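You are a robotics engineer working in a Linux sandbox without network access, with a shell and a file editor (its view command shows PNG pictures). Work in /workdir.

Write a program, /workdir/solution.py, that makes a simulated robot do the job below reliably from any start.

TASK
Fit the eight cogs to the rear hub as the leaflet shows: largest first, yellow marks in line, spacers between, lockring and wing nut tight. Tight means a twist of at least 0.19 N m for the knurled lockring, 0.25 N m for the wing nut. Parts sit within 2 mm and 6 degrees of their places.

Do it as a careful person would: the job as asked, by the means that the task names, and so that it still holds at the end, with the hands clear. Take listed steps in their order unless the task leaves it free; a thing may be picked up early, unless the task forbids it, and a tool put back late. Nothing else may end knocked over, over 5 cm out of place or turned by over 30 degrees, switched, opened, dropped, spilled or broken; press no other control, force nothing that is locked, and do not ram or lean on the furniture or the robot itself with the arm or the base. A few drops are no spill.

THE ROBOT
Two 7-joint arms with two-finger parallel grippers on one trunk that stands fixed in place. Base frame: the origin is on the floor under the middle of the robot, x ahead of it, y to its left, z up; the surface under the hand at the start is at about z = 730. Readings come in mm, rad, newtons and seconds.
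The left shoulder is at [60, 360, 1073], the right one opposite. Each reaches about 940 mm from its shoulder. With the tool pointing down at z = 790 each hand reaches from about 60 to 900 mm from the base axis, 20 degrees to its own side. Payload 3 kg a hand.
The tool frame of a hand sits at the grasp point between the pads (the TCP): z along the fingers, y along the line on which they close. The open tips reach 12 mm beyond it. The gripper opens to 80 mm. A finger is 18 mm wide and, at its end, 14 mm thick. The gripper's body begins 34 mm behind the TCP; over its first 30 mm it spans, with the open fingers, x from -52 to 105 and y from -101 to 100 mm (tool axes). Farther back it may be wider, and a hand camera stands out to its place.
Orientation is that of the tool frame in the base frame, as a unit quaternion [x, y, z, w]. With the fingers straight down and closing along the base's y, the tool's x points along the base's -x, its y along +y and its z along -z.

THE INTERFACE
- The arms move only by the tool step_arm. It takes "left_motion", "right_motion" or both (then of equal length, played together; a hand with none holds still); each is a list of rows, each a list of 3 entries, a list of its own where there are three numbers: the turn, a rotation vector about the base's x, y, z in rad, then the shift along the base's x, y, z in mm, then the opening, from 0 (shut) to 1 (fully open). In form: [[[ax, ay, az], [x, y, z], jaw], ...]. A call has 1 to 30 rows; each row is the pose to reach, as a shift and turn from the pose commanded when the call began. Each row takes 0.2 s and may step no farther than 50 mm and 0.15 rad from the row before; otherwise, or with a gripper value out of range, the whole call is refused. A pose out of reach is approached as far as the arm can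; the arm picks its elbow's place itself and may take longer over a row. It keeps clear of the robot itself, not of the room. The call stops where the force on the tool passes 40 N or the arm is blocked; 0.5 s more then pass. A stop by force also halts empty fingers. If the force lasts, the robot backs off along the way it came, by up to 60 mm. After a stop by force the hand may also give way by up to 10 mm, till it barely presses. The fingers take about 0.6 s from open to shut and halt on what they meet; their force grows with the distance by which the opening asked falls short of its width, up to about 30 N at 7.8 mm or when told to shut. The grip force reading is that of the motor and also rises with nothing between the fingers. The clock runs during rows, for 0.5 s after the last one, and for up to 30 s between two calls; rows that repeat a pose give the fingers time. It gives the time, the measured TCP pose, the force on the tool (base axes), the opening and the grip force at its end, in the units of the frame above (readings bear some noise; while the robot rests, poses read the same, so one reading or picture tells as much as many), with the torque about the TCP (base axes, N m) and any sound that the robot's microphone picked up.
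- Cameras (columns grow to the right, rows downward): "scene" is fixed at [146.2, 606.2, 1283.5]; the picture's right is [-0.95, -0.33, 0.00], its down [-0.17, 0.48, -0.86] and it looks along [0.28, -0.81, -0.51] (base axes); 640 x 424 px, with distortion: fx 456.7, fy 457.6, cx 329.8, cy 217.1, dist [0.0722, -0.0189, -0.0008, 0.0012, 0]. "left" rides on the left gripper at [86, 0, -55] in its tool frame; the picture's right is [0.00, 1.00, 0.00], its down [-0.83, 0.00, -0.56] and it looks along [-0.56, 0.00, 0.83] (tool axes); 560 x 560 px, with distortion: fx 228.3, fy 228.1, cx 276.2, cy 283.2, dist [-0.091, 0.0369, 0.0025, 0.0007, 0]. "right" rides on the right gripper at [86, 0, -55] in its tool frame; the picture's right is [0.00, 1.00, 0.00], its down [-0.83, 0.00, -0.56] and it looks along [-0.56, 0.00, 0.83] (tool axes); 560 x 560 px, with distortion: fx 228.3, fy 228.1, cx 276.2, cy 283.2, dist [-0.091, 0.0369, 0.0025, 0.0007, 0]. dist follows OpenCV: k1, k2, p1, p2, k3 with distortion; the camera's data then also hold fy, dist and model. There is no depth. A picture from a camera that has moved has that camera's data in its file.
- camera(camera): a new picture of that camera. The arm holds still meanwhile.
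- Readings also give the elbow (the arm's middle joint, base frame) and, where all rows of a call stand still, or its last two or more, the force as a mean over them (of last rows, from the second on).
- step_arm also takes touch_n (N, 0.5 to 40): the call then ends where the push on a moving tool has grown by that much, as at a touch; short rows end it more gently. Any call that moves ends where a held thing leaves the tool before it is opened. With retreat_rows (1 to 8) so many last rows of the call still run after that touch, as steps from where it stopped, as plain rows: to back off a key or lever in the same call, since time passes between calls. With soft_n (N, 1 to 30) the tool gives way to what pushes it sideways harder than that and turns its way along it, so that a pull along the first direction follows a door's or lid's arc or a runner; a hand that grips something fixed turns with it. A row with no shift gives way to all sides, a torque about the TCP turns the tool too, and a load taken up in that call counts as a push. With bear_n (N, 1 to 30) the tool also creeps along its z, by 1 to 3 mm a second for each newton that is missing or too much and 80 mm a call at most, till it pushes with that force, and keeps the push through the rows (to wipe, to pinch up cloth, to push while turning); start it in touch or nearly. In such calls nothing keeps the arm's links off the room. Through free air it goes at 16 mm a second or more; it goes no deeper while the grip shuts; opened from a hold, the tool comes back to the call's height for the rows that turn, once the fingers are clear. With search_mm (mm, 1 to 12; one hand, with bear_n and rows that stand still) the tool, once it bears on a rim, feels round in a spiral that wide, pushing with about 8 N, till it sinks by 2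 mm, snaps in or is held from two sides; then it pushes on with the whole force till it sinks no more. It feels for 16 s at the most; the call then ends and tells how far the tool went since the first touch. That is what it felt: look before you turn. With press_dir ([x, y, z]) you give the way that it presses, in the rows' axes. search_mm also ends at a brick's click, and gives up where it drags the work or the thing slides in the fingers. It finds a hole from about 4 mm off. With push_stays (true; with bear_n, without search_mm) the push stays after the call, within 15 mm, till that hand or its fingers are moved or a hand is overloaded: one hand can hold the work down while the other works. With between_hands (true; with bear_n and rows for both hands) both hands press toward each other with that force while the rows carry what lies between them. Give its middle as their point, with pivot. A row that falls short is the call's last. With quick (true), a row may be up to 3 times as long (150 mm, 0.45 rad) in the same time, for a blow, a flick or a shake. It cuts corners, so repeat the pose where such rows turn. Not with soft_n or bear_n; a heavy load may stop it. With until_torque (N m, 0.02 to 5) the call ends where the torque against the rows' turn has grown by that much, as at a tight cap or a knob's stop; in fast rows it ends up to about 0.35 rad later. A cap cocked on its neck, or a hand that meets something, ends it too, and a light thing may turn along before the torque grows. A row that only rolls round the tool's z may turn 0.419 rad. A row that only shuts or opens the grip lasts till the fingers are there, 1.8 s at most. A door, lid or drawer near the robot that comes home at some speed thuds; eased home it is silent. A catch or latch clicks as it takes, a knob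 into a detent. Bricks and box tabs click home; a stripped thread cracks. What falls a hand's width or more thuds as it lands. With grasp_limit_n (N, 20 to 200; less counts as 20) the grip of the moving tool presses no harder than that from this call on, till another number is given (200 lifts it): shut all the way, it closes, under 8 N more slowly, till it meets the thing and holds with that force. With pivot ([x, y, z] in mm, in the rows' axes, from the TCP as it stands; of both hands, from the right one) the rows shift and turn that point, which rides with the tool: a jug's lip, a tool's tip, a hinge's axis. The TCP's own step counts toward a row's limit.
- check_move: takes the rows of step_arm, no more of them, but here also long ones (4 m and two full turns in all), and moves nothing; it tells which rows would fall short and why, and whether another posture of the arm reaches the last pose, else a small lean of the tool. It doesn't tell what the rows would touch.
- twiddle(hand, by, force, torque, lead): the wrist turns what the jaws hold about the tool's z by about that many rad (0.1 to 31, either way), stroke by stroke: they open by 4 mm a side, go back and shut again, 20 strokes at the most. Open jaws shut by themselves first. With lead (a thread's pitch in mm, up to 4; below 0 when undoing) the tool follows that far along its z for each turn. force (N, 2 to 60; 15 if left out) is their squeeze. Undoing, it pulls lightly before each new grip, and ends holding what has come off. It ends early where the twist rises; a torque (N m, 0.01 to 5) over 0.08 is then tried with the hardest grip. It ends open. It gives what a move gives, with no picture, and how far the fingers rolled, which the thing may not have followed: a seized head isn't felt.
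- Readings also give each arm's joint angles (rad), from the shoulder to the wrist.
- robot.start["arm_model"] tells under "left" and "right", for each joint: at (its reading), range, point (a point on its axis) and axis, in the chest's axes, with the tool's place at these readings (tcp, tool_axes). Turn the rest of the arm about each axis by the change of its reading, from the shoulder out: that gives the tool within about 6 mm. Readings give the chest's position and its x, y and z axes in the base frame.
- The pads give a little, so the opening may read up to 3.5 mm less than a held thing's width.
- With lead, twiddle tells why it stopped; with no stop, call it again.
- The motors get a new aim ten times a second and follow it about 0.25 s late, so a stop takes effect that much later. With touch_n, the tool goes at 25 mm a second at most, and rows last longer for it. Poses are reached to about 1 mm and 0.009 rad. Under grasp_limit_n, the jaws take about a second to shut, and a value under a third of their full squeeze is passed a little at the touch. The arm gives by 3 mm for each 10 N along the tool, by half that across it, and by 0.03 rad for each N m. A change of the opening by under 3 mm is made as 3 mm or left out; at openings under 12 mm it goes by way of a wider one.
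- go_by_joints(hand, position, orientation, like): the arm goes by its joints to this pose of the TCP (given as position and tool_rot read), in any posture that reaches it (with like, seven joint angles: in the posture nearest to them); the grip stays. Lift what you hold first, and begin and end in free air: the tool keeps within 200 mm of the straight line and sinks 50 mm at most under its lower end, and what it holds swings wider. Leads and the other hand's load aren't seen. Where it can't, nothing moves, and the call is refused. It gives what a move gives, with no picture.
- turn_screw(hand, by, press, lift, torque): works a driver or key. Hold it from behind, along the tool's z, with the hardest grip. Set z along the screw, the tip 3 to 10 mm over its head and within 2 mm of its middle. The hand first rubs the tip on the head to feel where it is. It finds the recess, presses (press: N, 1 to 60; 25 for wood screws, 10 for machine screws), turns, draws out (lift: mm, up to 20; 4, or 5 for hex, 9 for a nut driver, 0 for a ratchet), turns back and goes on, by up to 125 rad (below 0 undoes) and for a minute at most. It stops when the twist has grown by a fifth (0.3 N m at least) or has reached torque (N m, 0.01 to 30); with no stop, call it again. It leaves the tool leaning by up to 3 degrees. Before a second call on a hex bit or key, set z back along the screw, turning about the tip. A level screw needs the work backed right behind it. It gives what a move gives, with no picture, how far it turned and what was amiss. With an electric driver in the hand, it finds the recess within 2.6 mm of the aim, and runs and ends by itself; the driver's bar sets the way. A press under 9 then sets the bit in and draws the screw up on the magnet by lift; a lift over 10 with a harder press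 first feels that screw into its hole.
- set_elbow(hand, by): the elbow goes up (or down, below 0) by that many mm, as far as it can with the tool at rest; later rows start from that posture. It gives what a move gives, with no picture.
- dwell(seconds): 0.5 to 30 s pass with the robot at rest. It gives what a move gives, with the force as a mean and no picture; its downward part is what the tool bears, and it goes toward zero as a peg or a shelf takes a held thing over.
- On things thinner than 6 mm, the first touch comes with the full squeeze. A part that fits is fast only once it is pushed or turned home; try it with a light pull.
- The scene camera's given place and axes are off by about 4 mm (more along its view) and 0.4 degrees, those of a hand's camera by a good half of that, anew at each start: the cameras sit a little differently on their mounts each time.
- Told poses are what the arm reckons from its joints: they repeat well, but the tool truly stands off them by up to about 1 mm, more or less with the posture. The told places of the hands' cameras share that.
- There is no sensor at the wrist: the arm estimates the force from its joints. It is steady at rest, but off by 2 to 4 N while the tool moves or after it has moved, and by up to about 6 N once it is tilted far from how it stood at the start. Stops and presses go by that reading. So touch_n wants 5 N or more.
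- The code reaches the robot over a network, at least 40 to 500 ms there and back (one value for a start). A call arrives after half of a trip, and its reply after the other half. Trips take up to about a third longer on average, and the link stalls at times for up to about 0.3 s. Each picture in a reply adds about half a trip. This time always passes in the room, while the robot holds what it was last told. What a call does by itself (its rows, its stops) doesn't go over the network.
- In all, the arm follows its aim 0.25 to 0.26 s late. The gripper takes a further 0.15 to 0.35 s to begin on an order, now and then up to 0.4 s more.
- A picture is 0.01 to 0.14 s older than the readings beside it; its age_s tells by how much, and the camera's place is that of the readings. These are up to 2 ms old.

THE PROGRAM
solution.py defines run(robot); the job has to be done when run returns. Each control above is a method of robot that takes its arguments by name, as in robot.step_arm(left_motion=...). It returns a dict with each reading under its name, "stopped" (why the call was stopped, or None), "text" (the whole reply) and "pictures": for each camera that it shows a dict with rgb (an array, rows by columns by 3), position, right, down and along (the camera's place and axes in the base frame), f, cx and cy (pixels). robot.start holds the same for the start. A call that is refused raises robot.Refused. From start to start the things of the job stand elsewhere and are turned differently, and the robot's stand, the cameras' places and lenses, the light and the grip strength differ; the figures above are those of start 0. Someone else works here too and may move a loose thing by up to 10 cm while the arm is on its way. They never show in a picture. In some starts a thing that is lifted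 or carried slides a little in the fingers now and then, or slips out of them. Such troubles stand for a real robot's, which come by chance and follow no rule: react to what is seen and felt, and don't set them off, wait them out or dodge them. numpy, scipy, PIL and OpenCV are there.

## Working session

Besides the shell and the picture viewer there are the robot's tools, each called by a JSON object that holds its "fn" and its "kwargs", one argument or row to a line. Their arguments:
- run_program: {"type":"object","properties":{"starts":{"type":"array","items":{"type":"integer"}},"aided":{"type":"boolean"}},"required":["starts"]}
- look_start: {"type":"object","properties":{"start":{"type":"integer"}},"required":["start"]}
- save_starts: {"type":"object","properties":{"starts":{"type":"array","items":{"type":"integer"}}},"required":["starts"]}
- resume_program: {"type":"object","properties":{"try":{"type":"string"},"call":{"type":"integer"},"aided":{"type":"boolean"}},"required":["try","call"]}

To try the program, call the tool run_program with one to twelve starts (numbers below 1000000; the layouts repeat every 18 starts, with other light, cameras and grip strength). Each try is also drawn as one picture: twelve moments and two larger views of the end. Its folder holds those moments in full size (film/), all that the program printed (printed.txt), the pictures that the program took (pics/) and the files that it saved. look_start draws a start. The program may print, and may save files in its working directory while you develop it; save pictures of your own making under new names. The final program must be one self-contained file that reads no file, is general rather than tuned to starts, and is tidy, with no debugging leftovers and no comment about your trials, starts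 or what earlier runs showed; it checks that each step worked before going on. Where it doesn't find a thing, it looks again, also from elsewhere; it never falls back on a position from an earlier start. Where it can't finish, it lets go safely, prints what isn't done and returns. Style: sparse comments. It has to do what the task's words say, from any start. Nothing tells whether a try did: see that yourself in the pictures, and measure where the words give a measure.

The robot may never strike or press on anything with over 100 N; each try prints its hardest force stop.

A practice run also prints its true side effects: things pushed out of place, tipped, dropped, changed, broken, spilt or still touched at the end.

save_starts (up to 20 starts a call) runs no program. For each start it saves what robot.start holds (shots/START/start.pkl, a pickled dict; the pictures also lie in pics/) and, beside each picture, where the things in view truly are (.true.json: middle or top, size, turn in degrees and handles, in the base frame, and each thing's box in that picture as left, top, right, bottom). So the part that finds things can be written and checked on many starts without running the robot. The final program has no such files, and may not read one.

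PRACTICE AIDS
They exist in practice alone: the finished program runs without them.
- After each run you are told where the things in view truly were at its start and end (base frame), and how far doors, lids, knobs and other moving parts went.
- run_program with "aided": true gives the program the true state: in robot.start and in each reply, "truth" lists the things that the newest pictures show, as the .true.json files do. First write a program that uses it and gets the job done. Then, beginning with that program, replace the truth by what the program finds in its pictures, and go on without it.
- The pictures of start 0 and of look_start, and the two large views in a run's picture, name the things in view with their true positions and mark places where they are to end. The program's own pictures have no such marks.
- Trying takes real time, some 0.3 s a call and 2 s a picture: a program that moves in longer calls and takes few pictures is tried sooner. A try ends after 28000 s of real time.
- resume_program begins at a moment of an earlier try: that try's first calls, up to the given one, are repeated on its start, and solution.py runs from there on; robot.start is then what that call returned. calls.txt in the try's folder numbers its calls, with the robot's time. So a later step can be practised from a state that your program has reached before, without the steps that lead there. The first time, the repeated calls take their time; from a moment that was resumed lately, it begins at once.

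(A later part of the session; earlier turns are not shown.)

{"fn": "run_program", "kwargs": {
  "starts": [9,0,4,6,7,10],
  "aided": true
}}

```text
start 9: the program ran to its end; ended at 331 s after 161 calls; force stops 0; side effects: wh spacer3 is still touched; picture: runs/022_start9/film.png
truly, at the start (base frame, mm): twenty-one tooth cog middle [445.0, 150.0, 762.0], turned -80.0 degrees; cog spacer middle [550.0, -190.0, 756.0], turned -90.0 degrees; nineteen tooth cog middle [340.0, 245.0, 762.0], turned -115.0 degrees; cog spacer middle [550.0, -270.0, 756.0], turned -90.0 degrees; seventeen tooth cog middle [560.0, 150.0, 762.0], turned -60.0 degrees; cog spacer middle [550.0, -350.0, 756.0], turned -90.0 degrees; sixteen tooth cog middle [560.0, 255.0, 762.0], turned -105.0 degrees; cog spacer middle [475.0, -230.0, 756.0], turned -90.0 degrees; fifteen tooth cog middle [332.0, 135.0, 762.0], turned -90.0 degrees; cog spacer middle [475.0, -310.0, 756.0], turned -90.0 degrees; fourteen tooth cog middle [445.0, 260.0, 762.0], turned -70.0 degrees; cog spacer middle [475.0, -390.0, 756.0], turned -90.0 degrees; thirteen tooth cog middle [560.0, 55.0, 762.0], turned -125.0 degrees; cog spacer middle [400.0, -190.0, 756.0], turned -90.0 degrees; twelve tooth cog middle [445.0, 47.0, 762.0], turned -75.0 degrees; axle sleeve middle [318.0, -201.0, 748.0], turned 1.0 degrees
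truly, at the end (base frame, mm): twenty-one tooth cog middle [480.0, -65.0, 835.0], turned -91.0 degrees; nineteen tooth cog middle [480.0, -65.0, 839.0], turned -91.0 degrees; cog spacer middle [550.0, -270.0, 756.0], turned -90.0 degrees; seventeen tooth cog middle [480.0, -65.0, 844.0], turned -90.0 degrees; cog spacer middle [550.0, -350.0, 756.0], turned -90.0 degrees; sixteen tooth cog middle [560.0, 255.0, 762.0], turned -105.0 degrees; cog spacer middle [480.0, -135.0, 926.0], turned -91.0 degrees; fifteen tooth cog middle [332.0, 135.0, 762.0], turned -90.0 degrees; cog spacer middle [475.0, -310.0, 756.0], turned -90.0 degrees; fourteen tooth cog middle [445.0, 260.0, 762.0], turned -70.0 degrees; cog spacer middle [475.0, -390.0, 756.0], turned -90.0 degrees; thirteen tooth cog middle [560.0, 55.0, 762.0], turned -125.0 degrees; twelve tooth cog middle [445.0, 47.0, 762.0], turned -75.0 degrees; axle sleeve middle [318.0, -201.0, 748.0], turned 1.0 degrees; axle washer middle [340.0, -125.0, 752.0], turned -90.0 degrees; knurled lockring middle [340.0, 35.0, 746.0], turned -90.0 degrees

start 0: the program ran to its end; ended at 332 s after 184 calls; force stops 0; side effects: none; picture: runs/022_start0/film.png
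truly, at the start (base frame, mm): twenty-one tooth cog middle [445.0, 50.0, 762.0], turned -80.0 degrees; cog spacer middle [550.0, -290.0, 756.0], turned -90.0 degrees; nineteen tooth cog middle [340.0, 145.0, 762.0], turned -115.0 degrees; cog spacer middle [550.0, -370.0, 756.0], turned -90.0 degrees; seventeen tooth cog middle [560.0, 50.0, 762.0], turned -60.0 degrees; cog spacer middle [550.0, -450.0, 756.0], turned -90.0 degrees; sixteen tooth cog middle [560.0, 155.0, 762.0], turned -105.0 degrees; cog spacer middle [475.0, -330.0, 756.0], turned -90.0 degrees; fifteen tooth cog middle [332.0, 35.0, 762.0], turned -90.0 degrees; cog spacer middle [475.0, -410.0, 756.0], turned -90.0 degrees; fourteen tooth cog middle [445.0, 160.0, 762.0], turned -70.0 degrees; cog spacer middle [475.0, -490.0, 756.0], turned -90.0 degrees; thirteen tooth cog middle [560.0, -45.0, 762.0], turned -125.0 degrees; cog spacer middle [400.0, -290.0, 756.0], turned -90.0 degrees; twelve tooth cog middle [445.0, -53.0, 762.0], turned -75.0 degrees; axle sleeve middle [309.0, -126.0, 748.0], turned 16.0 degrees
truly, at the end (base frame, mm): twenty-one tooth cog middle [445.0, 50.0, 762.0], turned -80.0 degrees; cog spacer middle [550.0, -290.0, 756.0], turned -90.0 degrees; nineteen tooth cog middle [340.0, 145.0, 762.0], turned -115.0 degrees; cog spacer middle [550.0, -370.0, 756.0], turned -90.0 degrees; seventeen tooth cog middle [560.0, 50.0, 762.0], turned -60.0 degrees; cog spacer middle [550.0, -450.0, 756.0], turned -90.0 degrees; sixteen tooth cog middle [560.0, 155.0, 762.0], turned -105.0 degrees; cog spacer middle [475.0, -330.0, 756.0], turned -90.0 degrees; fifteen tooth cog middle [332.0, 35.0, 762.0], turned -90.0 degrees; cog spacer middle [475.0, -410.0, 756.0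], turned -90.0 degrees; fourteen tooth cog middle [445.0, 160.0, 762.0], turned -70.0 degrees; cog spacer middle [475.0, -490.0, 756.0], turned -90.0 degrees; thirteen tooth cog middle [560.0, -45.0, 762.0], turned -125.0 degrees; cog spacer middle [400.0, -290.0, 756.0], turned -90.0 degrees; twelve tooth cog middle [445.0, -53.0, 762.0], turned -75.0 degrees; axle sleeve middle [656.0, -118.0, 739.0], turned 0.0 degrees

start 4: the program ran to its end; ended at 211 s after 117 calls; force stops 0; side effects: none; picture: runs/022_start4/film.png
truly, at the start (base frame, mm): twenty-one tooth cog middle [445.0, 150.0, 762.0], turned -80.0 degrees; cog spacer middle [550.0, -190.0, 756.0], turned -90.0 degrees; nineteen tooth cog middle [340.0, 245.0, 762.0], turned -115.0 degrees; cog spacer middle [550.0, -270.0, 756.0], turned -90.0 degrees; seventeen tooth cog middle [560.0, 150.0, 762.0], turned -60.0 degrees; cog spacer middle [550.0, -350.0, 756.0], turned -90.0 degrees; sixteen tooth cog middle [560.0, 255.0, 762.0], turned -105.0 degrees; cog spacer middle [475.0, -230.0, 756.0], turned -90.0 degrees; fifteen tooth cog middle [332.0, 135.0, 762.0], turned -90.0 degrees; cog spacer middle [475.0, -310.0, 756.0], turned -90.0 degrees; fourteen tooth cog middle [445.0, 260.0, 762.0], turned -70.0 degrees; cog spacer middle [475.0, -390.0, 756.0], turned -90.0 degrees; thirteen tooth cog middle [560.0, 55.0, 762.0], turned -125.0 degrees; cog spacer middle [400.0, -190.0, 756.0], turned -90.0 degrees; twelve tooth cog middle [445.0, 47.0, 762.0], turned -75.0 degrees; axle sleeve middle [265.0, -247.0, 739.0], turned 88.0 degrees
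truly, at the end (base frame, mm): twenty-one tooth cog middle [445.0, 150.0, 762.0], turned -80.0 degrees; cog spacer middle [550.0, -190.0, 756.0], turned -90.0 degrees; nineteen tooth cog middle [340.0, 245.0, 762.0], turned -115.0 degrees; cog spacer middle [550.0, -270.0, 756.0], turned -90.0 degrees; seventeen tooth cog middle [560.0, 150.0, 762.0], turned -60.0 degrees; cog spacer middle [550.0, -350.0, 756.0], turned -90.0 degrees; sixteen tooth cog middle [560.0, 255.0, 762.0], turned -105.0 degrees; cog spacer middle [475.0, -230.0, 756.0], turned -90.0 degrees; fifteen tooth cog middle [332.0, 135.0, 762.0], turned -90.0 degrees; cog spacer middle [475.0, -310.0, 756.0], turned -90.0 degrees; fourteen tooth cog middle [445.0, 260.0, 762.0], turned -70.0 degrees; cog spacer middle [475.0, -390.0, 756.0], turned -90.0 degrees; thirteen tooth cog middle [560.0, 55.0, 762.0], turned -125.0 degrees; cog spacer middle [400.0, -190.0, 756.0], turned -90.0 degrees; twelve tooth cog middle [445.0, 47.0, 762.0], turned -75.0 degrees; axle sleeve middle [480.0, -65.0, 881.0], turned 101.0 degrees

start 6: the program ran to its end; ended at 297 s after 173 calls; force stops 0; side effects: none; picture: runs/022_start6/film.png
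truly, at the start (base frame, mm): twenty-one tooth cog middle [545.0, 100.0, 762.0], turned -80.0 degrees; cog spacer middle [650.0, -240.0, 756.0], turned -90.0 degrees; nineteen tooth cog middle [440.0, 195.0, 762.0], turned -115.0 degrees; cog spacer middle [650.0, -320.0, 756.0], turned -90.0 degrees; seventeen tooth cog middle [660.0, 100.0, 762.0], turned -60.0 degrees; cog spacer middle [650.0, -400.0, 756.0], turned -90.0 degrees; sixteen tooth cog middle [660.0, 205.0, 762.0], turned -105.0 degrees; cog spacer middle [575.0, -280.0, 756.0], turned -90.0 degrees; fifteen tooth cog middle [432.0, 85.0, 762.0], turned -90.0 degrees; cog spacer middle [575.0, -360.0, 756.0], turned -90.0 degrees; fourteen tooth cog middle [545.0, 210.0, 762.0], turned -70.0 degrees; cog spacer middle [575.0, -440.0, 756.0], turned -90.0 degrees; thirteen tooth cog middle [660.0, 5.0, 762.0], turned -125.0 degrees; cog spacer middle [500.0, -240.0, 756.0], turned -90.0 degrees; twelve tooth cog middle [545.0, -3.0, 762.0], turned -75.0 degrees; axle sleeve middle [695.0, -82.0, 748.0], turned -22.0 degrees
truly, at the end (base frame, mm): twenty-one tooth cog middle [545.0, 100.0, 762.0], turned -80.0 degrees; nineteen tooth cog middle [580.0, -115.0, 838.0], turned -90.0 degrees; cog spacer middle [580.0, -114.0, 849.0], turned -91.0 degrees; seventeen tooth cog middle [580.0, -115.0, 842.0], turned -90.0 degrees; cog spacer middle [650.0, -400.0, 756.0], turned -90.0 degrees; sixteen tooth cog middle [580.0, -115.0, 847.0], turned -90.0 degrees; fifteen tooth cog middle [432.0, 85.0, 762.0], turned -90.0 degrees; cog spacer middle [575.0, -360.0, 756.0], turned -90.0 degrees; fourteen tooth cog middle [545.0, 210.0, 762.0], turned -70.0 degrees; cog spacer middle [575.0, -440.0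, 756.0], turned -90.0 degrees; thirteen tooth cog middle [660.0, 5.0, 762.0], turned -125.0 degrees; twelve tooth cog middle [545.0, -3.0, 762.0], turned -75.0 degrees; axle sleeve middle [695.0, -82.0, 748.0], turned -22.0 degrees; axle washer middle [440.0, -175.0, 752.0], turned -90.0 degrees; knurled lockring middle [454.0, 3.0, 746.0], turned 78.0 degrees; wing nut middle [452.0, -375.0, 750.0], turned 132.0 degrees

start 7: the program ran to its end; ended at 233 s after 152 calls; force stops 0; side effects: none; picture: runs/022_start7/film.png
truly, at the start (base frame, mm): twenty-one tooth cog middle [545.0, 200.0, 762.0], turned -80.0 degrees; cog spacer middle [650.0, -140.0, 756.0], turned -90.0 degrees; nineteen tooth cog middle [440.0, 295.0, 762.0], turned -115.0 degrees; cog spacer middle [650.0, -220.0, 756.0], turned -90.0 degrees; seventeen tooth cog middle [660.0, 200.0, 762.0], turned -60.0 degrees; cog spacer middle [650.0, -300.0, 756.0], turned -90.0 degrees; sixteen tooth cog middle [660.0, 305.0, 762.0], turned -105.0 degrees; cog spacer middle [575.0, -180.0, 756.0], turned -90.0 degrees; fifteen tooth cog middle [432.0, 185.0, 762.0], turned -90.0 degrees; cog spacer middle [575.0, -260.0, 756.0], turned -90.0 degrees; fourteen tooth cog middle [545.0, 310.0, 762.0], turned -70.0 degrees; cog spacer middle [575.0, -340.0, 756.0], turned -90.0 degrees; thirteen tooth cog middle [660.0, 105.0, 762.0], turned -125.0 degrees; cog spacer middle [500.0, -140.0, 756.0], turned -90.0 degrees; twelve tooth cog middle [545.0, 97.0, 762.0], turned -75.0 degrees; axle sleeve middle [658.0, -40.0, 748.0], turned -79.0 degrees
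truly, at the end (base frame, mm): twenty-one tooth cog middle [545.0, 200.0, 762.0], turned -80.0 degrees; cog spacer middle [650.0, -140.0, 756.0], turned -90.0 degrees; nineteen tooth cog middle [440.0, 295.0, 762.0], turned -115.0 degrees; cog spacer middle [650.0, -220.0, 756.0], turned -90.0 degrees; seventeen tooth cog middle [660.0, 200.0, 762.0], turned -60.0 degrees; cog spacer middle [650.0, -300.0, 756.0], turned -90.0 degrees; sixteen tooth cog middle [660.0, 305.0, 762.0], turned -105.0 degrees; cog spacer middle [575.0, -180.0, 756.0], turned -90.0 degrees; fifteen tooth cog middle [432.0, 185.0, 762.0], turned -90.0 degrees; cog spacer middle [575.0, -260.0, 756.0], turned -90.0 degrees; fourteen tooth cog middle [545.0, 310.0, 762.0], turned -70.0 degrees; cog spacer middle [575.0, -340.0, 756.0], turned -90.0 degrees; thirteen tooth cog middle [660.0, 105.0, 762.0], turned -125.0 degrees; cog spacer middle [500.0, -140.0, 756.0], turned -90.0 degrees; twelve tooth cog middle [545.0, 97.0, 762.0], turned -75.0 degrees; axle sleeve middle [760.0, 80.0, 739.0], turned -9.0 degrees

start 10: the program ran to its end; ended at 158 s after 72 calls; force stops 0; side effects: none; picture: runs/022_start10/film.png
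truly, at the start (base frame, mm): twenty-one tooth cog middle [445.0, 150.0, 762.0], turned -80.0 degrees; cog spacer middle [550.0, -190.0, 756.0], turned -90.0 degrees; nineteen tooth cog middle [340.0, 245.0, 762.0], turned -115.0 degrees; cog spacer middle [550.0, -270.0, 756.0], turned -90.0 degrees; seventeen tooth cog middle [560.0, 150.0, 762.0], turned -60.0 degrees; cog spacer middle [550.0, -350.0, 756.0], turned -90.0 degrees; sixteen tooth cog middle [560.0, 255.0, 762.0], turned -105.0 degrees; cog spacer middle [475.0, -230.0, 756.0], turned -90.0 degrees; fifteen tooth cog middle [332.0, 135.0, 762.0], turned -90.0 degrees; cog spacer middle [475.0, -310.0, 756.0], turned -90.0 degrees; fourteen tooth cog middle [445.0, 260.0, 762.0], turned -70.0 degrees; cog spacer middle [475.0, -390.0, 756.0], turned -90.0 degrees; thirteen tooth cog middle [560.0, 55.0, 762.0], turned -125.0 degrees; cog spacer middle [400.0, -190.0, 756.0], turned -90.0 degrees; twelve tooth cog middle [445.0, 47.0, 762.0], turned -75.0 degrees; axle sleeve middle [559.0, -31.0, 748.0], turned 22.0 degrees
truly, at the end (base frame, mm): twenty-one tooth cog middle [445.0, 150.0, 762.0], turned -80.0 degrees; cog spacer middle [550.0, -190.0, 756.0], turned -90.0 degrees; nineteen tooth cog middle [340.0, 245.0, 762.0], turned -115.0 degrees; cog spacer middle [550.0, -270.0, 756.0], turned -90.0 degrees; seventeen tooth cog middle [560.0, 150.0, 762.0], turned -60.0 degrees; cog spacer middle [550.0, -350.0, 756.0], turned -90.0 degrees; sixteen tooth cog middle [560.0, 255.0, 762.0], turned -105.0 degrees; cog spacer middle [475.0, -230.0, 756.0], turned -90.0 degrees; fifteen tooth cog middle [332.0, 135.0, 762.0], turned -90.0 degrees; cog spacer middle [475.0, -310.0, 756.0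], turned -90.0 degrees; fourteen tooth cog middle [445.0, 260.0, 762.0], turned -70.0 degrees; cog spacer middle [475.0, -390.0, 756.0], turned -90.0 degrees; thirteen tooth cog middle [560.0, 55.0, 762.0], turned -125.0 degrees; cog spacer middle [400.0, -190.0, 756.0], turned -90.0 degrees; twelve tooth cog middle [445.0, 47.0, 762.0], turned -75.0 degrees; axle sleeve middle [559.0, -31.0, 748.0], turned 22.0 degrees
```

```bash
cd /workdir; sed -n '/=====/,$p' runs/022_start9/log.txt | cut -c1-230 | sed 's/ q [-0-9. ]* / /' | sed -n '18,175p'
```

```text
  48.8 #24     . r step 1 530.1 -344.7 949.9 y-0.1 t34.0 w 80.0 g 0.1 F [0.2, -3.9, -1.9] Tz -0.16 
  50.6 #25     . r step 5 479.8 -424.9 980.0 y-0.1 t34.1 w 80.0 g 0.1 F [1.1, -3.7, -2.2] Tz -0.09 
  53.6 #26     . l step 11 444.8 150.6 929.6 y-79.8 t0.2 w 75.0 g 0.0 F [-0.1, 0.0, -2.7] Tz -0.09 
  58.5 #27     . l step 20 480.9 -135.0 949.8 y-89.4 t0.1 w 75.0 g 0.0 F [0.6, 0.9, -1.5] Tz 0.0 
  60.3 #28     . l step 5 480.6 -134.8 916.7 y-89.4 t0.2 w 75.0 g 0.2 F [-1.5, 3.4, -0.5] Tz 0.1 
  60.3 #29     look left
  60.3 #29     > in_hand v 21-tooth cog P(480.6 -134.8 925.5 y-179.4 l0.2) P(480.6 -134.8 916.7 y90.6 l179.8)
  60.3 #29     < in_hand P(480.9 -133.5 924.5 y-179.1 l0.2) cpu 0.1 true [([481.0, -135.0, 923.0], -89.0, 0)]
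  60.3 #29     > spot_hub [v]
  60.3 #29     < spot_hub True cpu 0.0 P(479.8 -65.1 870.5 y-179.7 l0.0) agree 0.41
  63.1 #30     . l step 7 479.2 -67.0 917.7 y-90.3 t0.3 w 75.0 g 0.1 F [-0.7, -0.2, 0.4] Tz 0.05 
  63.1 #31     look left
  63.1 #31     > in_hand v 21-tooth cog P(479.6 -65.7 925.6 y179.9 l0.3) P(479.2 -67.0 917.7 y89.7 l179.7)
  63.1 #31     < in_hand P(479.6 -65.7 925.6 y179.9 l0.3) cpu 0.1 true [([480.0, -67.0, 924.0], -90.0, 0)]
  63.1 #31     > spot_hub [v,v]
  63.1 #31     < spot_hub True cpu 0.0 P(479.8 -64.8 871.0 y-179.7 l0.0) agree 0.42
  63.1 #31    < line_up P(1.4 0.4 -7.9 y-90.2 l180.0) cpu 0.3
  66.1 #32    . l step 8 479.6 -65.9 878.0 y-89.8 t0.4 w 75.0 g 0.0 F [0.5, 1.1, -2.0] Tz 0.24 {'touch_n': 8} 
  69.3 #33    . r step 12 479.6 -285.4 950.1 y0.3 t90.1 w 23.7 g 0.0 F [6.4, -1.9, 0.5] Tz 1.14 
  71.1 #34    . r step 5 480.1 -153.6 886.1 y0.5 t89.7 w 23.7 g 0.0 F [5.4, -2.4, -0.4] Tz 1.0 
  74.1 #35    . r step 11 479.9 -100.1 886.7 y-0.2 t90.2 w 23.7 g 0.3 F [5.4, -2.0, -0.4] Tz 0.97 {'touch_n': 8} 
  75.9 #36    . r step 3 480.3 -100.0 886.7 y-0.2 t90.2 w 1.8 g 22.9 F [5.5, -1.8, -0.6] Tz 0.98 
  77.5 #37    . l step 3 479.6 -66.0 878.3 y-89.8 t0.4 w 80.0 g 0.2 F [1.5, 1.0, -0.4] Tz 0.11 
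  78.5 #38    . l step 1 479.6 -65.8 877.6 y-89.8 t0.4 w 80.0 g 0.0 F [1.2, 0.5, -0.2] Tz 0.21 
  81.1 #39    . l step 9 480.0 -26.0 877.4 y-89.8 t0.4 w 80.0 g 0.1 F [-2.2, 0.0, -0.1] Tz 0.01 
  82.6 #40    . l step 2 480.1 34.6 942.4 y-89.7 t0.3 w 80.0 g 0.1 F [-0.7, 1.2, 0.2] Tz 0.04 
  87.5 #41    . l step 20 479.8 17.0 939.5 y65.9 t29.6 w 80.0 g 0.1 F [-0.7, 3.7, 1.2] Tz 0.02 
  89.2 #42    . l step 4 479.6 15.5 940.9 y90.2 t33.9 w 80.0 g 0.1 F [-1.7, 0.9, 1.4] Tz 0.29 
  90.6 #43    . l step 3 479.5 -14.3 926.4 y90.0 t33.8 w 80.0 g 0.2 F [-2.5, 1.5, 0.1] Tz 0.22 
  90.6 #43    > thread_on right 21-tooth cog P(0.4 -0.9 35.5 y-0.5 l89.8) f
  90.6 #44     look left
  90.6 #44     > in_hand v 21-tooth cog P(479.9 -64.5 885.9 y-179.6 l0.4) P(480.3 -100.0 886.7 y179.9 l89.8)
  90.6 #44     < in_hand P(479.9 -65.3 887.9 y-179.6 l0.4) cpu 0.1 true [([480.0, -65.0, 885.0], -90.0, 0)]
  90.6 #44     > spot_hub [v]
  90.6 #44     < spot_hub True cpu 0.0 P(480.2 -64.7 870.5 y-179.7 l0.0) agree 0.52
  92.6 #45     . r step 3 480.2 -99.5 872.9 y-0.6 t90.2 w 1.8 g 23.0 F [6.0, -1.3, -0.6] Tz 1.11 {'touch_n': 8} 
  93.8 #46     . r step 2 480.2 -99.4 872.8 y-0.6 t90.2 w 1.8 g 22.7 F [6.0, -1.5, -0.8] Tz 1.1 
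 106.7 #47     . r step 3 480.5 -99.0 845.9 y-0.5 t87.6 w 1.8 g 23.1 F [5.2, -1.8, 0.3] Tz 1.05 {'bear_n': 5, 'search_mm': 3, 'press_dir': [0, 0, -1]} ['the right tool went since the first touch: [-0
 106.7 #47     > deep_enough right 21-tooth cog P(0.4 1.1 34.7 y-0.5 l89.8)
 106.7 #47     < deep_enough True cpu 0.0 P(480.2 -64.3 845.5 y-179.8 l2.7)
 106.7 #47    < thread_on P(0.4 1.1 34.7 y-0.5 l89.8) cpu 0.2
 108.1 #48    . r step 3 480.4 -99.1 851.8 y-0.3 t87.6 w 1.8 g 22.7 F [5.9, -1.9, -1.4] Tz 1.0 
 110.1 #49    . r step 3 480.4 -99.1 851.6 y-0.5 t87.6 w 12.0 g 0.2 F [5.8, -1.7, -2.2] Tz 1.01 
 112.7 #50    . r step 9 479.6 -136.5 854.1 y-0.3 t87.7 w 11.8 g 0.1 F [7.3, 3.4, 6.8] Tz 1.09 
 114.1 #51    . r step 3 480.4 -229.7 881.6 y-0.3 t87.4 w 11.8 g 0.0 F [5.7, -2.4, -1.5] Tz 1.01 
 115.5 #52    . r step 3 479.7 -284.1 991.1 y-0.3 t90.0 w 11.8 g 0.0 F [6.5, -1.5, 0.1] Tz 1.07 
 118.8 #53    . r step 12 480.3 -284.1 990.6 y-0.1 t0.1 w 11.8 g 0.1 F [0.3, -0.6, -1.0] Tz 0.06 
 118.8 #53   < hand_over None cpu 0.5
 119.8 #54   . l step 1 479.5 -14.7 934.7 y90.0 t33.9 w 80.0 g 0.0 F [-1.8, 1.4, -1.1] Tz 0.24 
 119.8 #54   > check left 21-tooth cog
 121.2 #55    . l step 3 480.4 -35.0 940.1 y90.0 t33.8 w 80.0 g 0.2 F [-1.6, 3.6, 1.0] Tz 0.14 
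 121.2 #56    look left
 121.2 #56   < check None cpu 0.0
 121.2 #56  < mount None cpu 0.7
 121.2 #56  ========= spacer 1
 121.2 #56  > mount spacer 1 []
 121.2 #56   > approach spacer 1 []
 122.7 #57    . l step 1 480.4 -34.9 949.8 y89.9 t33.8 w 80.0 g 0.2 F [-2.5, 3.5, -0.3] Tz 0.14 
 124.7 #58    . l step 6 479.5 98.6 980.7 y90.0 t33.9 w 80.0 g 0.1 F [-1.9, 2.5, -0.1] Tz 0.27 
 127.9 #59    . r step 12 550.9 -191.4 950.3 y-88.3 t34.0 w 57.3 g 0.0 F [0.7, -1.1, 0.1] Tz 0.27 
 129.9 #60    . r step 6 551.5 -191.5 808.2 y-88.4 t34.2 w 57.3 g 0.1 F [1.6, -1.3, -1.0] Tz 0.21 
 129.9 #61    look right
 129.9 #61    pin spacer 1 0.74 P(549.4 -189.5 756.5 y-88.8 l0.0) true [([550.0, -190.0, 756.0], -90.0, 0)]
 129.9 #61   < approach Grip(right 549.4 -190.9 764.0 y-88.8 t34.0 ((34, 7.5), 0)) cpu 0.1
 129.9 #61   > take spacer 1 Grip(right 549.4 -190.9 764.0 y-88.8 t34.0 ((34, 7.5), 0))
 133.1 #62    . r step 9 549.2 -191.1 763.5 y-88.9 t33.9 w 57.3 g 0.0 F [1.2, -0.1, 0.3] Tz 0.36 {'touch_n': 8} 
 135.1 #63    . r step 3 549.3 -191.4 763.6 y-88.9 t33.9 w 41.3 g 17.9 F [1.3, -0.4, 0.6] Tz 0.38 {'grasp_limit_n': 20} 
 136.5 #64    . r step 3 549.3 -191.4 763.6 y-88.9 t33.9 w 41.2 g 23.2 F [1.5, -0.4, 0.6] Tz 0.39 {'grasp_limit_n': 200} 
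 138.1 #65    . r step 4 549.7 -191.3 779.5 y-88.9 t33.7 w 41.2 g 22.5 F [2.1, -1.1, 0.6] Tz 0.25 
 138.1 #65   < take P(-3.0 0.0 7.0 y-180.0 l146.0) cpu 0.0
 138.1 #65   > thread_on right spacer 1 P(-3.0 0.0 7.0 y-180.0 l146.0) f
 138.1 #65    > line_up right spacer 1 P(-3.0 0.0 7.0 y-180.0 l146.0)
 139.7 #66     . l step 4 480.8 153.8 979.8 y90.0 t33.9 w 80.0 g 0.1 F [-1.5, 0.8, 0.5] Tz 0.35 
 141.3 #67     . r step 4 549.2 -191.4 933.8 y-89.1 t33.9 w 41.2 g 22.5 F [1.6, -0.3, -2.1] Tz 0.28 
 142.9 #68     . r step 4 480.3 -136.1 933.7 y-89.7 t33.9 w 41.2 g 22.6 F [2.6, -1.0, -0.3] Tz 0.35 
 142.9 #69     look right
 142.9 #69     > in_hand v spacer 1 P(480.3 -134.7 926.2 y-89.8 l0.2) P(480.3 -136.1 933.7 y90.3 l146.1)
 142.9 #69     < in_hand P(480.3 -133.2 928.0 y-89.8 l0.2) cpu 0.1 true [([481.0, -134.0, 927.0], -91.0, 0)]
 142.9 #69     > spot_hub [v]
 142.9 #69     < spot_hub True cpu 0.0 P(478.4 -64.6 870.5 y-179.4 l0.0) agree 0.57
 145.7 #70     . r step 7 478.1 -67.5 931.1 y-89.8 t34.1 w 41.2 g 22.8 F [2.6, -0.9, 0.5] Tz 0.35 
 145.7 #71     look right
 145.7 #71     > in_hand v spacer 1 P(478.1 -64.6 925.4 y-89.9 l0.2) P(478.1 -67.5 931.1 y90.2 l145.9)
 145.7 #71     < in_hand P(478.1 -64.7 925.3 y-89.9 l0.2) cpu 0.1 true [([479.0, -66.0, 925.0], -91.0, 0)]
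 145.7 #71     > spot_hub [v,v]
 145.7 #71     < spot_hub True cpu 0.0 P(478.6 -64.5 870.4 y-179.4 l0.0) agree 0.55
 145.7 #71    < line_up P(-0.9 0.0 6.4 y-180.0 l146.0) cpu 0.3
 149.3 #72    . r step 11 479.1 -67.3 881.1 y-90.2 t34.1 w 41.2 g 22.6 F [0.8, -2.1, 0.0] Tz 0.32 {'touch_n': 8} 
 150.5 #73    . r step 2 478.8 -67.5 879.9 y-90.2 t34.1 w 41.2 g 22.9 F [1.0, -2.3, 0.4] Tz 0.29 
 162.0 #74    . r step 3 479.4 -66.1 851.8 y-90.5 t33.7 w 41.2 g 23.4 F [1.1, -1.7, -0.4] Tz 0.2 {'bear_n': 5, 'search_mm': 3, 'press_dir': [0, 0, -1]} ['the right tool went since the first touch: [0.
 162.0 #74    > deep_enough right spacer 1 P(-0.9 0.0 6.4 y-180.0 l146.0)
 162.0 #74    < deep_enough True cpu 0.0 P(479.4 -63.3 846.0 y-90.5 l0.3)
 162.0 #74   < thread_on P(-0.9 0.0 6.4 y-180.0 l146.0) cpu 0.3
 163.0 #75   . r step 1 479.6 -66.1 852.6 y-90.5 t33.7 w 41.2 g 22.5 F [2.2, -1.6, -1.2] Tz 0.21 
 164.7 #76   . r step 3 479.6 -66.1 852.6 y-90.5 t33.7 w 51.2 g 0.1 F [2.3, -1.5, -1.1] Tz 0.22 
 165.9 #77   . r step 2 479.3 -66.5 934.3 y-90.7 t33.5 w 51.2 g 0.0 F [1.5, -1.7, -1.1] Tz 0.22 
 165.9 #77   > check right spacer 1
 167.3 #78    . r step 3 478.7 -93.8 940.3 y-90.5 t33.6 w 80.0 g 0.0 F [2.7, -2.3, 0.5] Tz 0.35 
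 167.3 #79    look right
 167.3 #79   < check None cpu 0.0
 167.3 #79  < mount None cpu 0.5
 167.3 #79  ========= 19-tooth cog
 167.3 #79  > mount 19-tooth cog []
 167.3 #79   > approach 19-tooth cog []
 169.6 #80    . l step 4 346.5 265.9 950.2 y75.5 t34.2 w 80.0 g 0.1 F [-1.5, 5.6, 1.4] Tz 0.44 
 171.6 #81    . l step 6 346.1 266.6 813.7 y75.0 t33.8 w 80.0 g 0.0 F [-1.7, 4.9, -0.4] Tz 0.4 
 171.6 #82    look left
 171.6 #82    pin 19-tooth cog 0.64 P(340.3 244.4 762.0 y155.4 l0.0) true [([340.0, 245.0, 762.0], -115.0, 0)]
 171.6 #82   < approach Grip(left 340.7 245.8 769.5 y75.4 t34.0 ((34, 7.5), 22)) cpu 0.2
 171.6 #82   > take 19-tooth cog Grip(left 340.7 245.8 769.5 y75.4 t34.0 ((34, 7.5), 22))
 174.8 #83    . l step 9 346.5 267.4 769.3 y75.4 t33.9 w 80.0 g 0.1 F [-0.9, 2.4, 2.3] Tz 0.31 {'touch_n': 8} 
 176.0 #84    . l step 2 346.2 267.4 769.4 y75.7 t34.1 w 80.0 g 0.1 F [-1.8, 3.0, 2.7] Tz 0.42 
 178.4 #85    . l step 8 341.1 245.3 769.9 y75.4 t33.9 w 80.0 g 0.0 F [-1.3, 4.6, -0.3] Tz 0.12 {'touch_n': 8} 
 180.0 #86    . l step 3 341.0 245.4 769.8 y75.4 t33.9 w 78.5 g 18.2 F [-1.5, 4.6, 0.0] Tz 0.11 {'grasp_limit_n': 20} 
 181.4 #87    . l step 3 341.0 245.4 769.8 y75.4 t33.9 w 78.4 g 23.2 F [-1.4, 4.3, -0.1] Tz 0.12 {'grasp_limit_n': 200} 
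 183.0 #88    . l step 4 340.9 245.8 785.4 y75.4 t33.9 w 78.4 g 22.9 F [-2.7, 1.7, -1.6] Tz 0.25 
 183.0 #88   < take P(-3.0 0.0 7.0 y98.3 l146.0) cpu 0.0
 183.0 #88   > thread_on left 19-tooth cog P(-3.0 0.0 7.0 y98.3 l146.0) f
 183.0 #88    > line_up left 19-tooth cog P(-3.0 0.0 7.0 y98.3 l146.0)
 184.0 #89     . r step 1 478.9 -94.0 949.8 y-90.7 t33.5 w 80.0 g 0.0 F [1.2, -1.0, -1.2] Tz 0.27 
 186.2 #90     . r step 7 478.6 -284.5 980.6 y-90.7 t33.5 w 80.0 g 0.0 F [1.9, -1.0, -1.1] Tz 0.3 
 187.9 #91     . l step 4 340.1 245.3 933.9 y75.1 t34.0 w 78.4 g 22.5 F [-1.2, 2.4, -0.6] Tz 0.22 
 190.5 #92     . l step 9 465.5 5.6 931.8 y100.8 t34.3 w 78.4 g 22.3 F [-2.1, 1.4, 1.0] Tz 0.24 
 190.5 #93     look left
 190.5 #93     > in_hand v 19-tooth cog P(465.7 4.2 924.3 y-179.3 l0.4) P(465.5 5.6 931.8 y-79.1 l145.7)
 190.5 #93     < in_hand P(465.7 4.2 925.9 y-178.0 l0.4) cpu 0.1 true [([466.0, 5.0, 924.0], -88.0, 0)]
 190.5 #93     > spot_hub [v]
 190.5 #93     < spot_hub True cpu 0.0 P(479.9 -64.9 870.5 y-179.4 l0.0) agree 0.61
 193.3 #94     . l step 7 479.7 -63.2 931.3 y99.2 t33.9 w 78.4 g 23.1 F [-0.2, 3.2, 0.9] Tz 0.1 
 193.3 #95     look left
 193.3 #95     > in_hand v 19-tooth cog P(479.9 -64.6 925.4 y-179.5 l0.1) P(479.7 -63.2 931.3 y-80.8 l146.1)
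 193.3 #95     < in_hand P(479.9 -64.6 925.3 y-179.4 l0.1) cpu 0.1 true [([480.0, -64.0, 924.0], -90.0, 1)]
 193.3 #95     > spot_hub [v,v]
 193.3 #95     < spot_hub True cpu 0.0 P(479.8 -64.8 870.6 y-179.4 l0.0) agree 0.61
 193.3 #95    < line_up P(-2.2 0.1 5.7 y97.2 l146.0) cpu 0.3
 196.9 #96    . l step 11 480.4 -63.5 880.7 y99.2 t33.8 w 78.4 g 22.5 F [-1.2, 2.0, 1.4] Tz 0.27 {'touch_n': 8} 
 198.1 #97    . l step 2 479.6 -63.4 879.3 y99.2 t33.8 w 78.4 g 22.9 F [-1.0, 2.8, 0.8] Tz 0.22 
 218.5 #98    . l step 3 479.6 -63.8 852.4 y98.1 t34.4 w 78.4 g 23.0 F [-1.0, 1.6, -2.2] Tz 0.39 {'bear_n': 5, 'search_mm': 3, 'press_dir': [0, 0, -1]} ['the left tool went since the first touch: [-0.
 218.5 #98    > deep_enough left 19-tooth cog P(-2.2 0.1 5.7 y97.2 l146.0)
 218.5 #98    < deep_enough True cpu 0.0 P(479.7 -65.2 846.5 y179.5 l0.4)
 218.5 #98   < thread_on P(-2.2 0.1 5.7 y97.2 l146.0) cpu 0.3
 219.5 #99   . l step 1 479.9 -63.9 853.5 y98.1 t34.4 w 78.4 g 22.5 F [-0.9, 0.9, -2.5] Tz 0.39 
 221.0 #100   . l step 3 479.6 -62.8 854.5 y98.2 t34.1 w 80.0 g 0.0 F [-2.9, 1.2, -0.5] Tz 0.31 
 222.2 #101   . l step 2 478.8 -63.0 934.6 y98.2 t34.0 w 80.0 g 0.0 F [-1.3, 1.7, 1.0] Tz 0.1 
 222.2 #101   > check left 19-tooth cog
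 223.6 #102    . l step 3 476.3 -35.7 939.5 y98.1 t34.1 w 80.0 g 0.0 F [-2.4, 3.3, 2.1] Tz 0.23 
 223.6 #103    look left
 223.6 #103   < check None cpu 0.0
 223.6 #103  < mount None cpu 0.6
 223.6 #103  ========= spacer 2
 223.6 #103  > mount spacer 2 []
 223.6 #103   > approach spacer 2 []
 225.2 #104    . l step 1 475.5 -35.8 949.9 y98.1 t34.1 w 80.0 g 0.1 F [-3.4, 4.1, -0.4] Tz 0.33 
 227.2 #105    . l step 6 480.0 97.9 980.3 y98.1 t34.1 w 80.0 g 0.1 F [-1.6, 4.9, 0.8] Tz 0.23 
 228.8 #106    . r step 3 398.9 -192.5 949.5 y-89.3 t34.0 w 56.9 g 0.1 F [2.3, -1.1, -0.6] Tz 0.31 
 230.8 #107    . r step 6 399.6 -192.7 808.5 y-89.7 t33.9 w 56.9 g 0.1 F [2.8, -1.2, 0.6] Tz 0.37 
 230.8 #108    look right
 230.8 #108    pin spacer 2 0.81 P(400.1 -189.2 756.5 y-88.4 l0.0) true [([400.0, -190.0, 756.0], -90.0, 0)]
```

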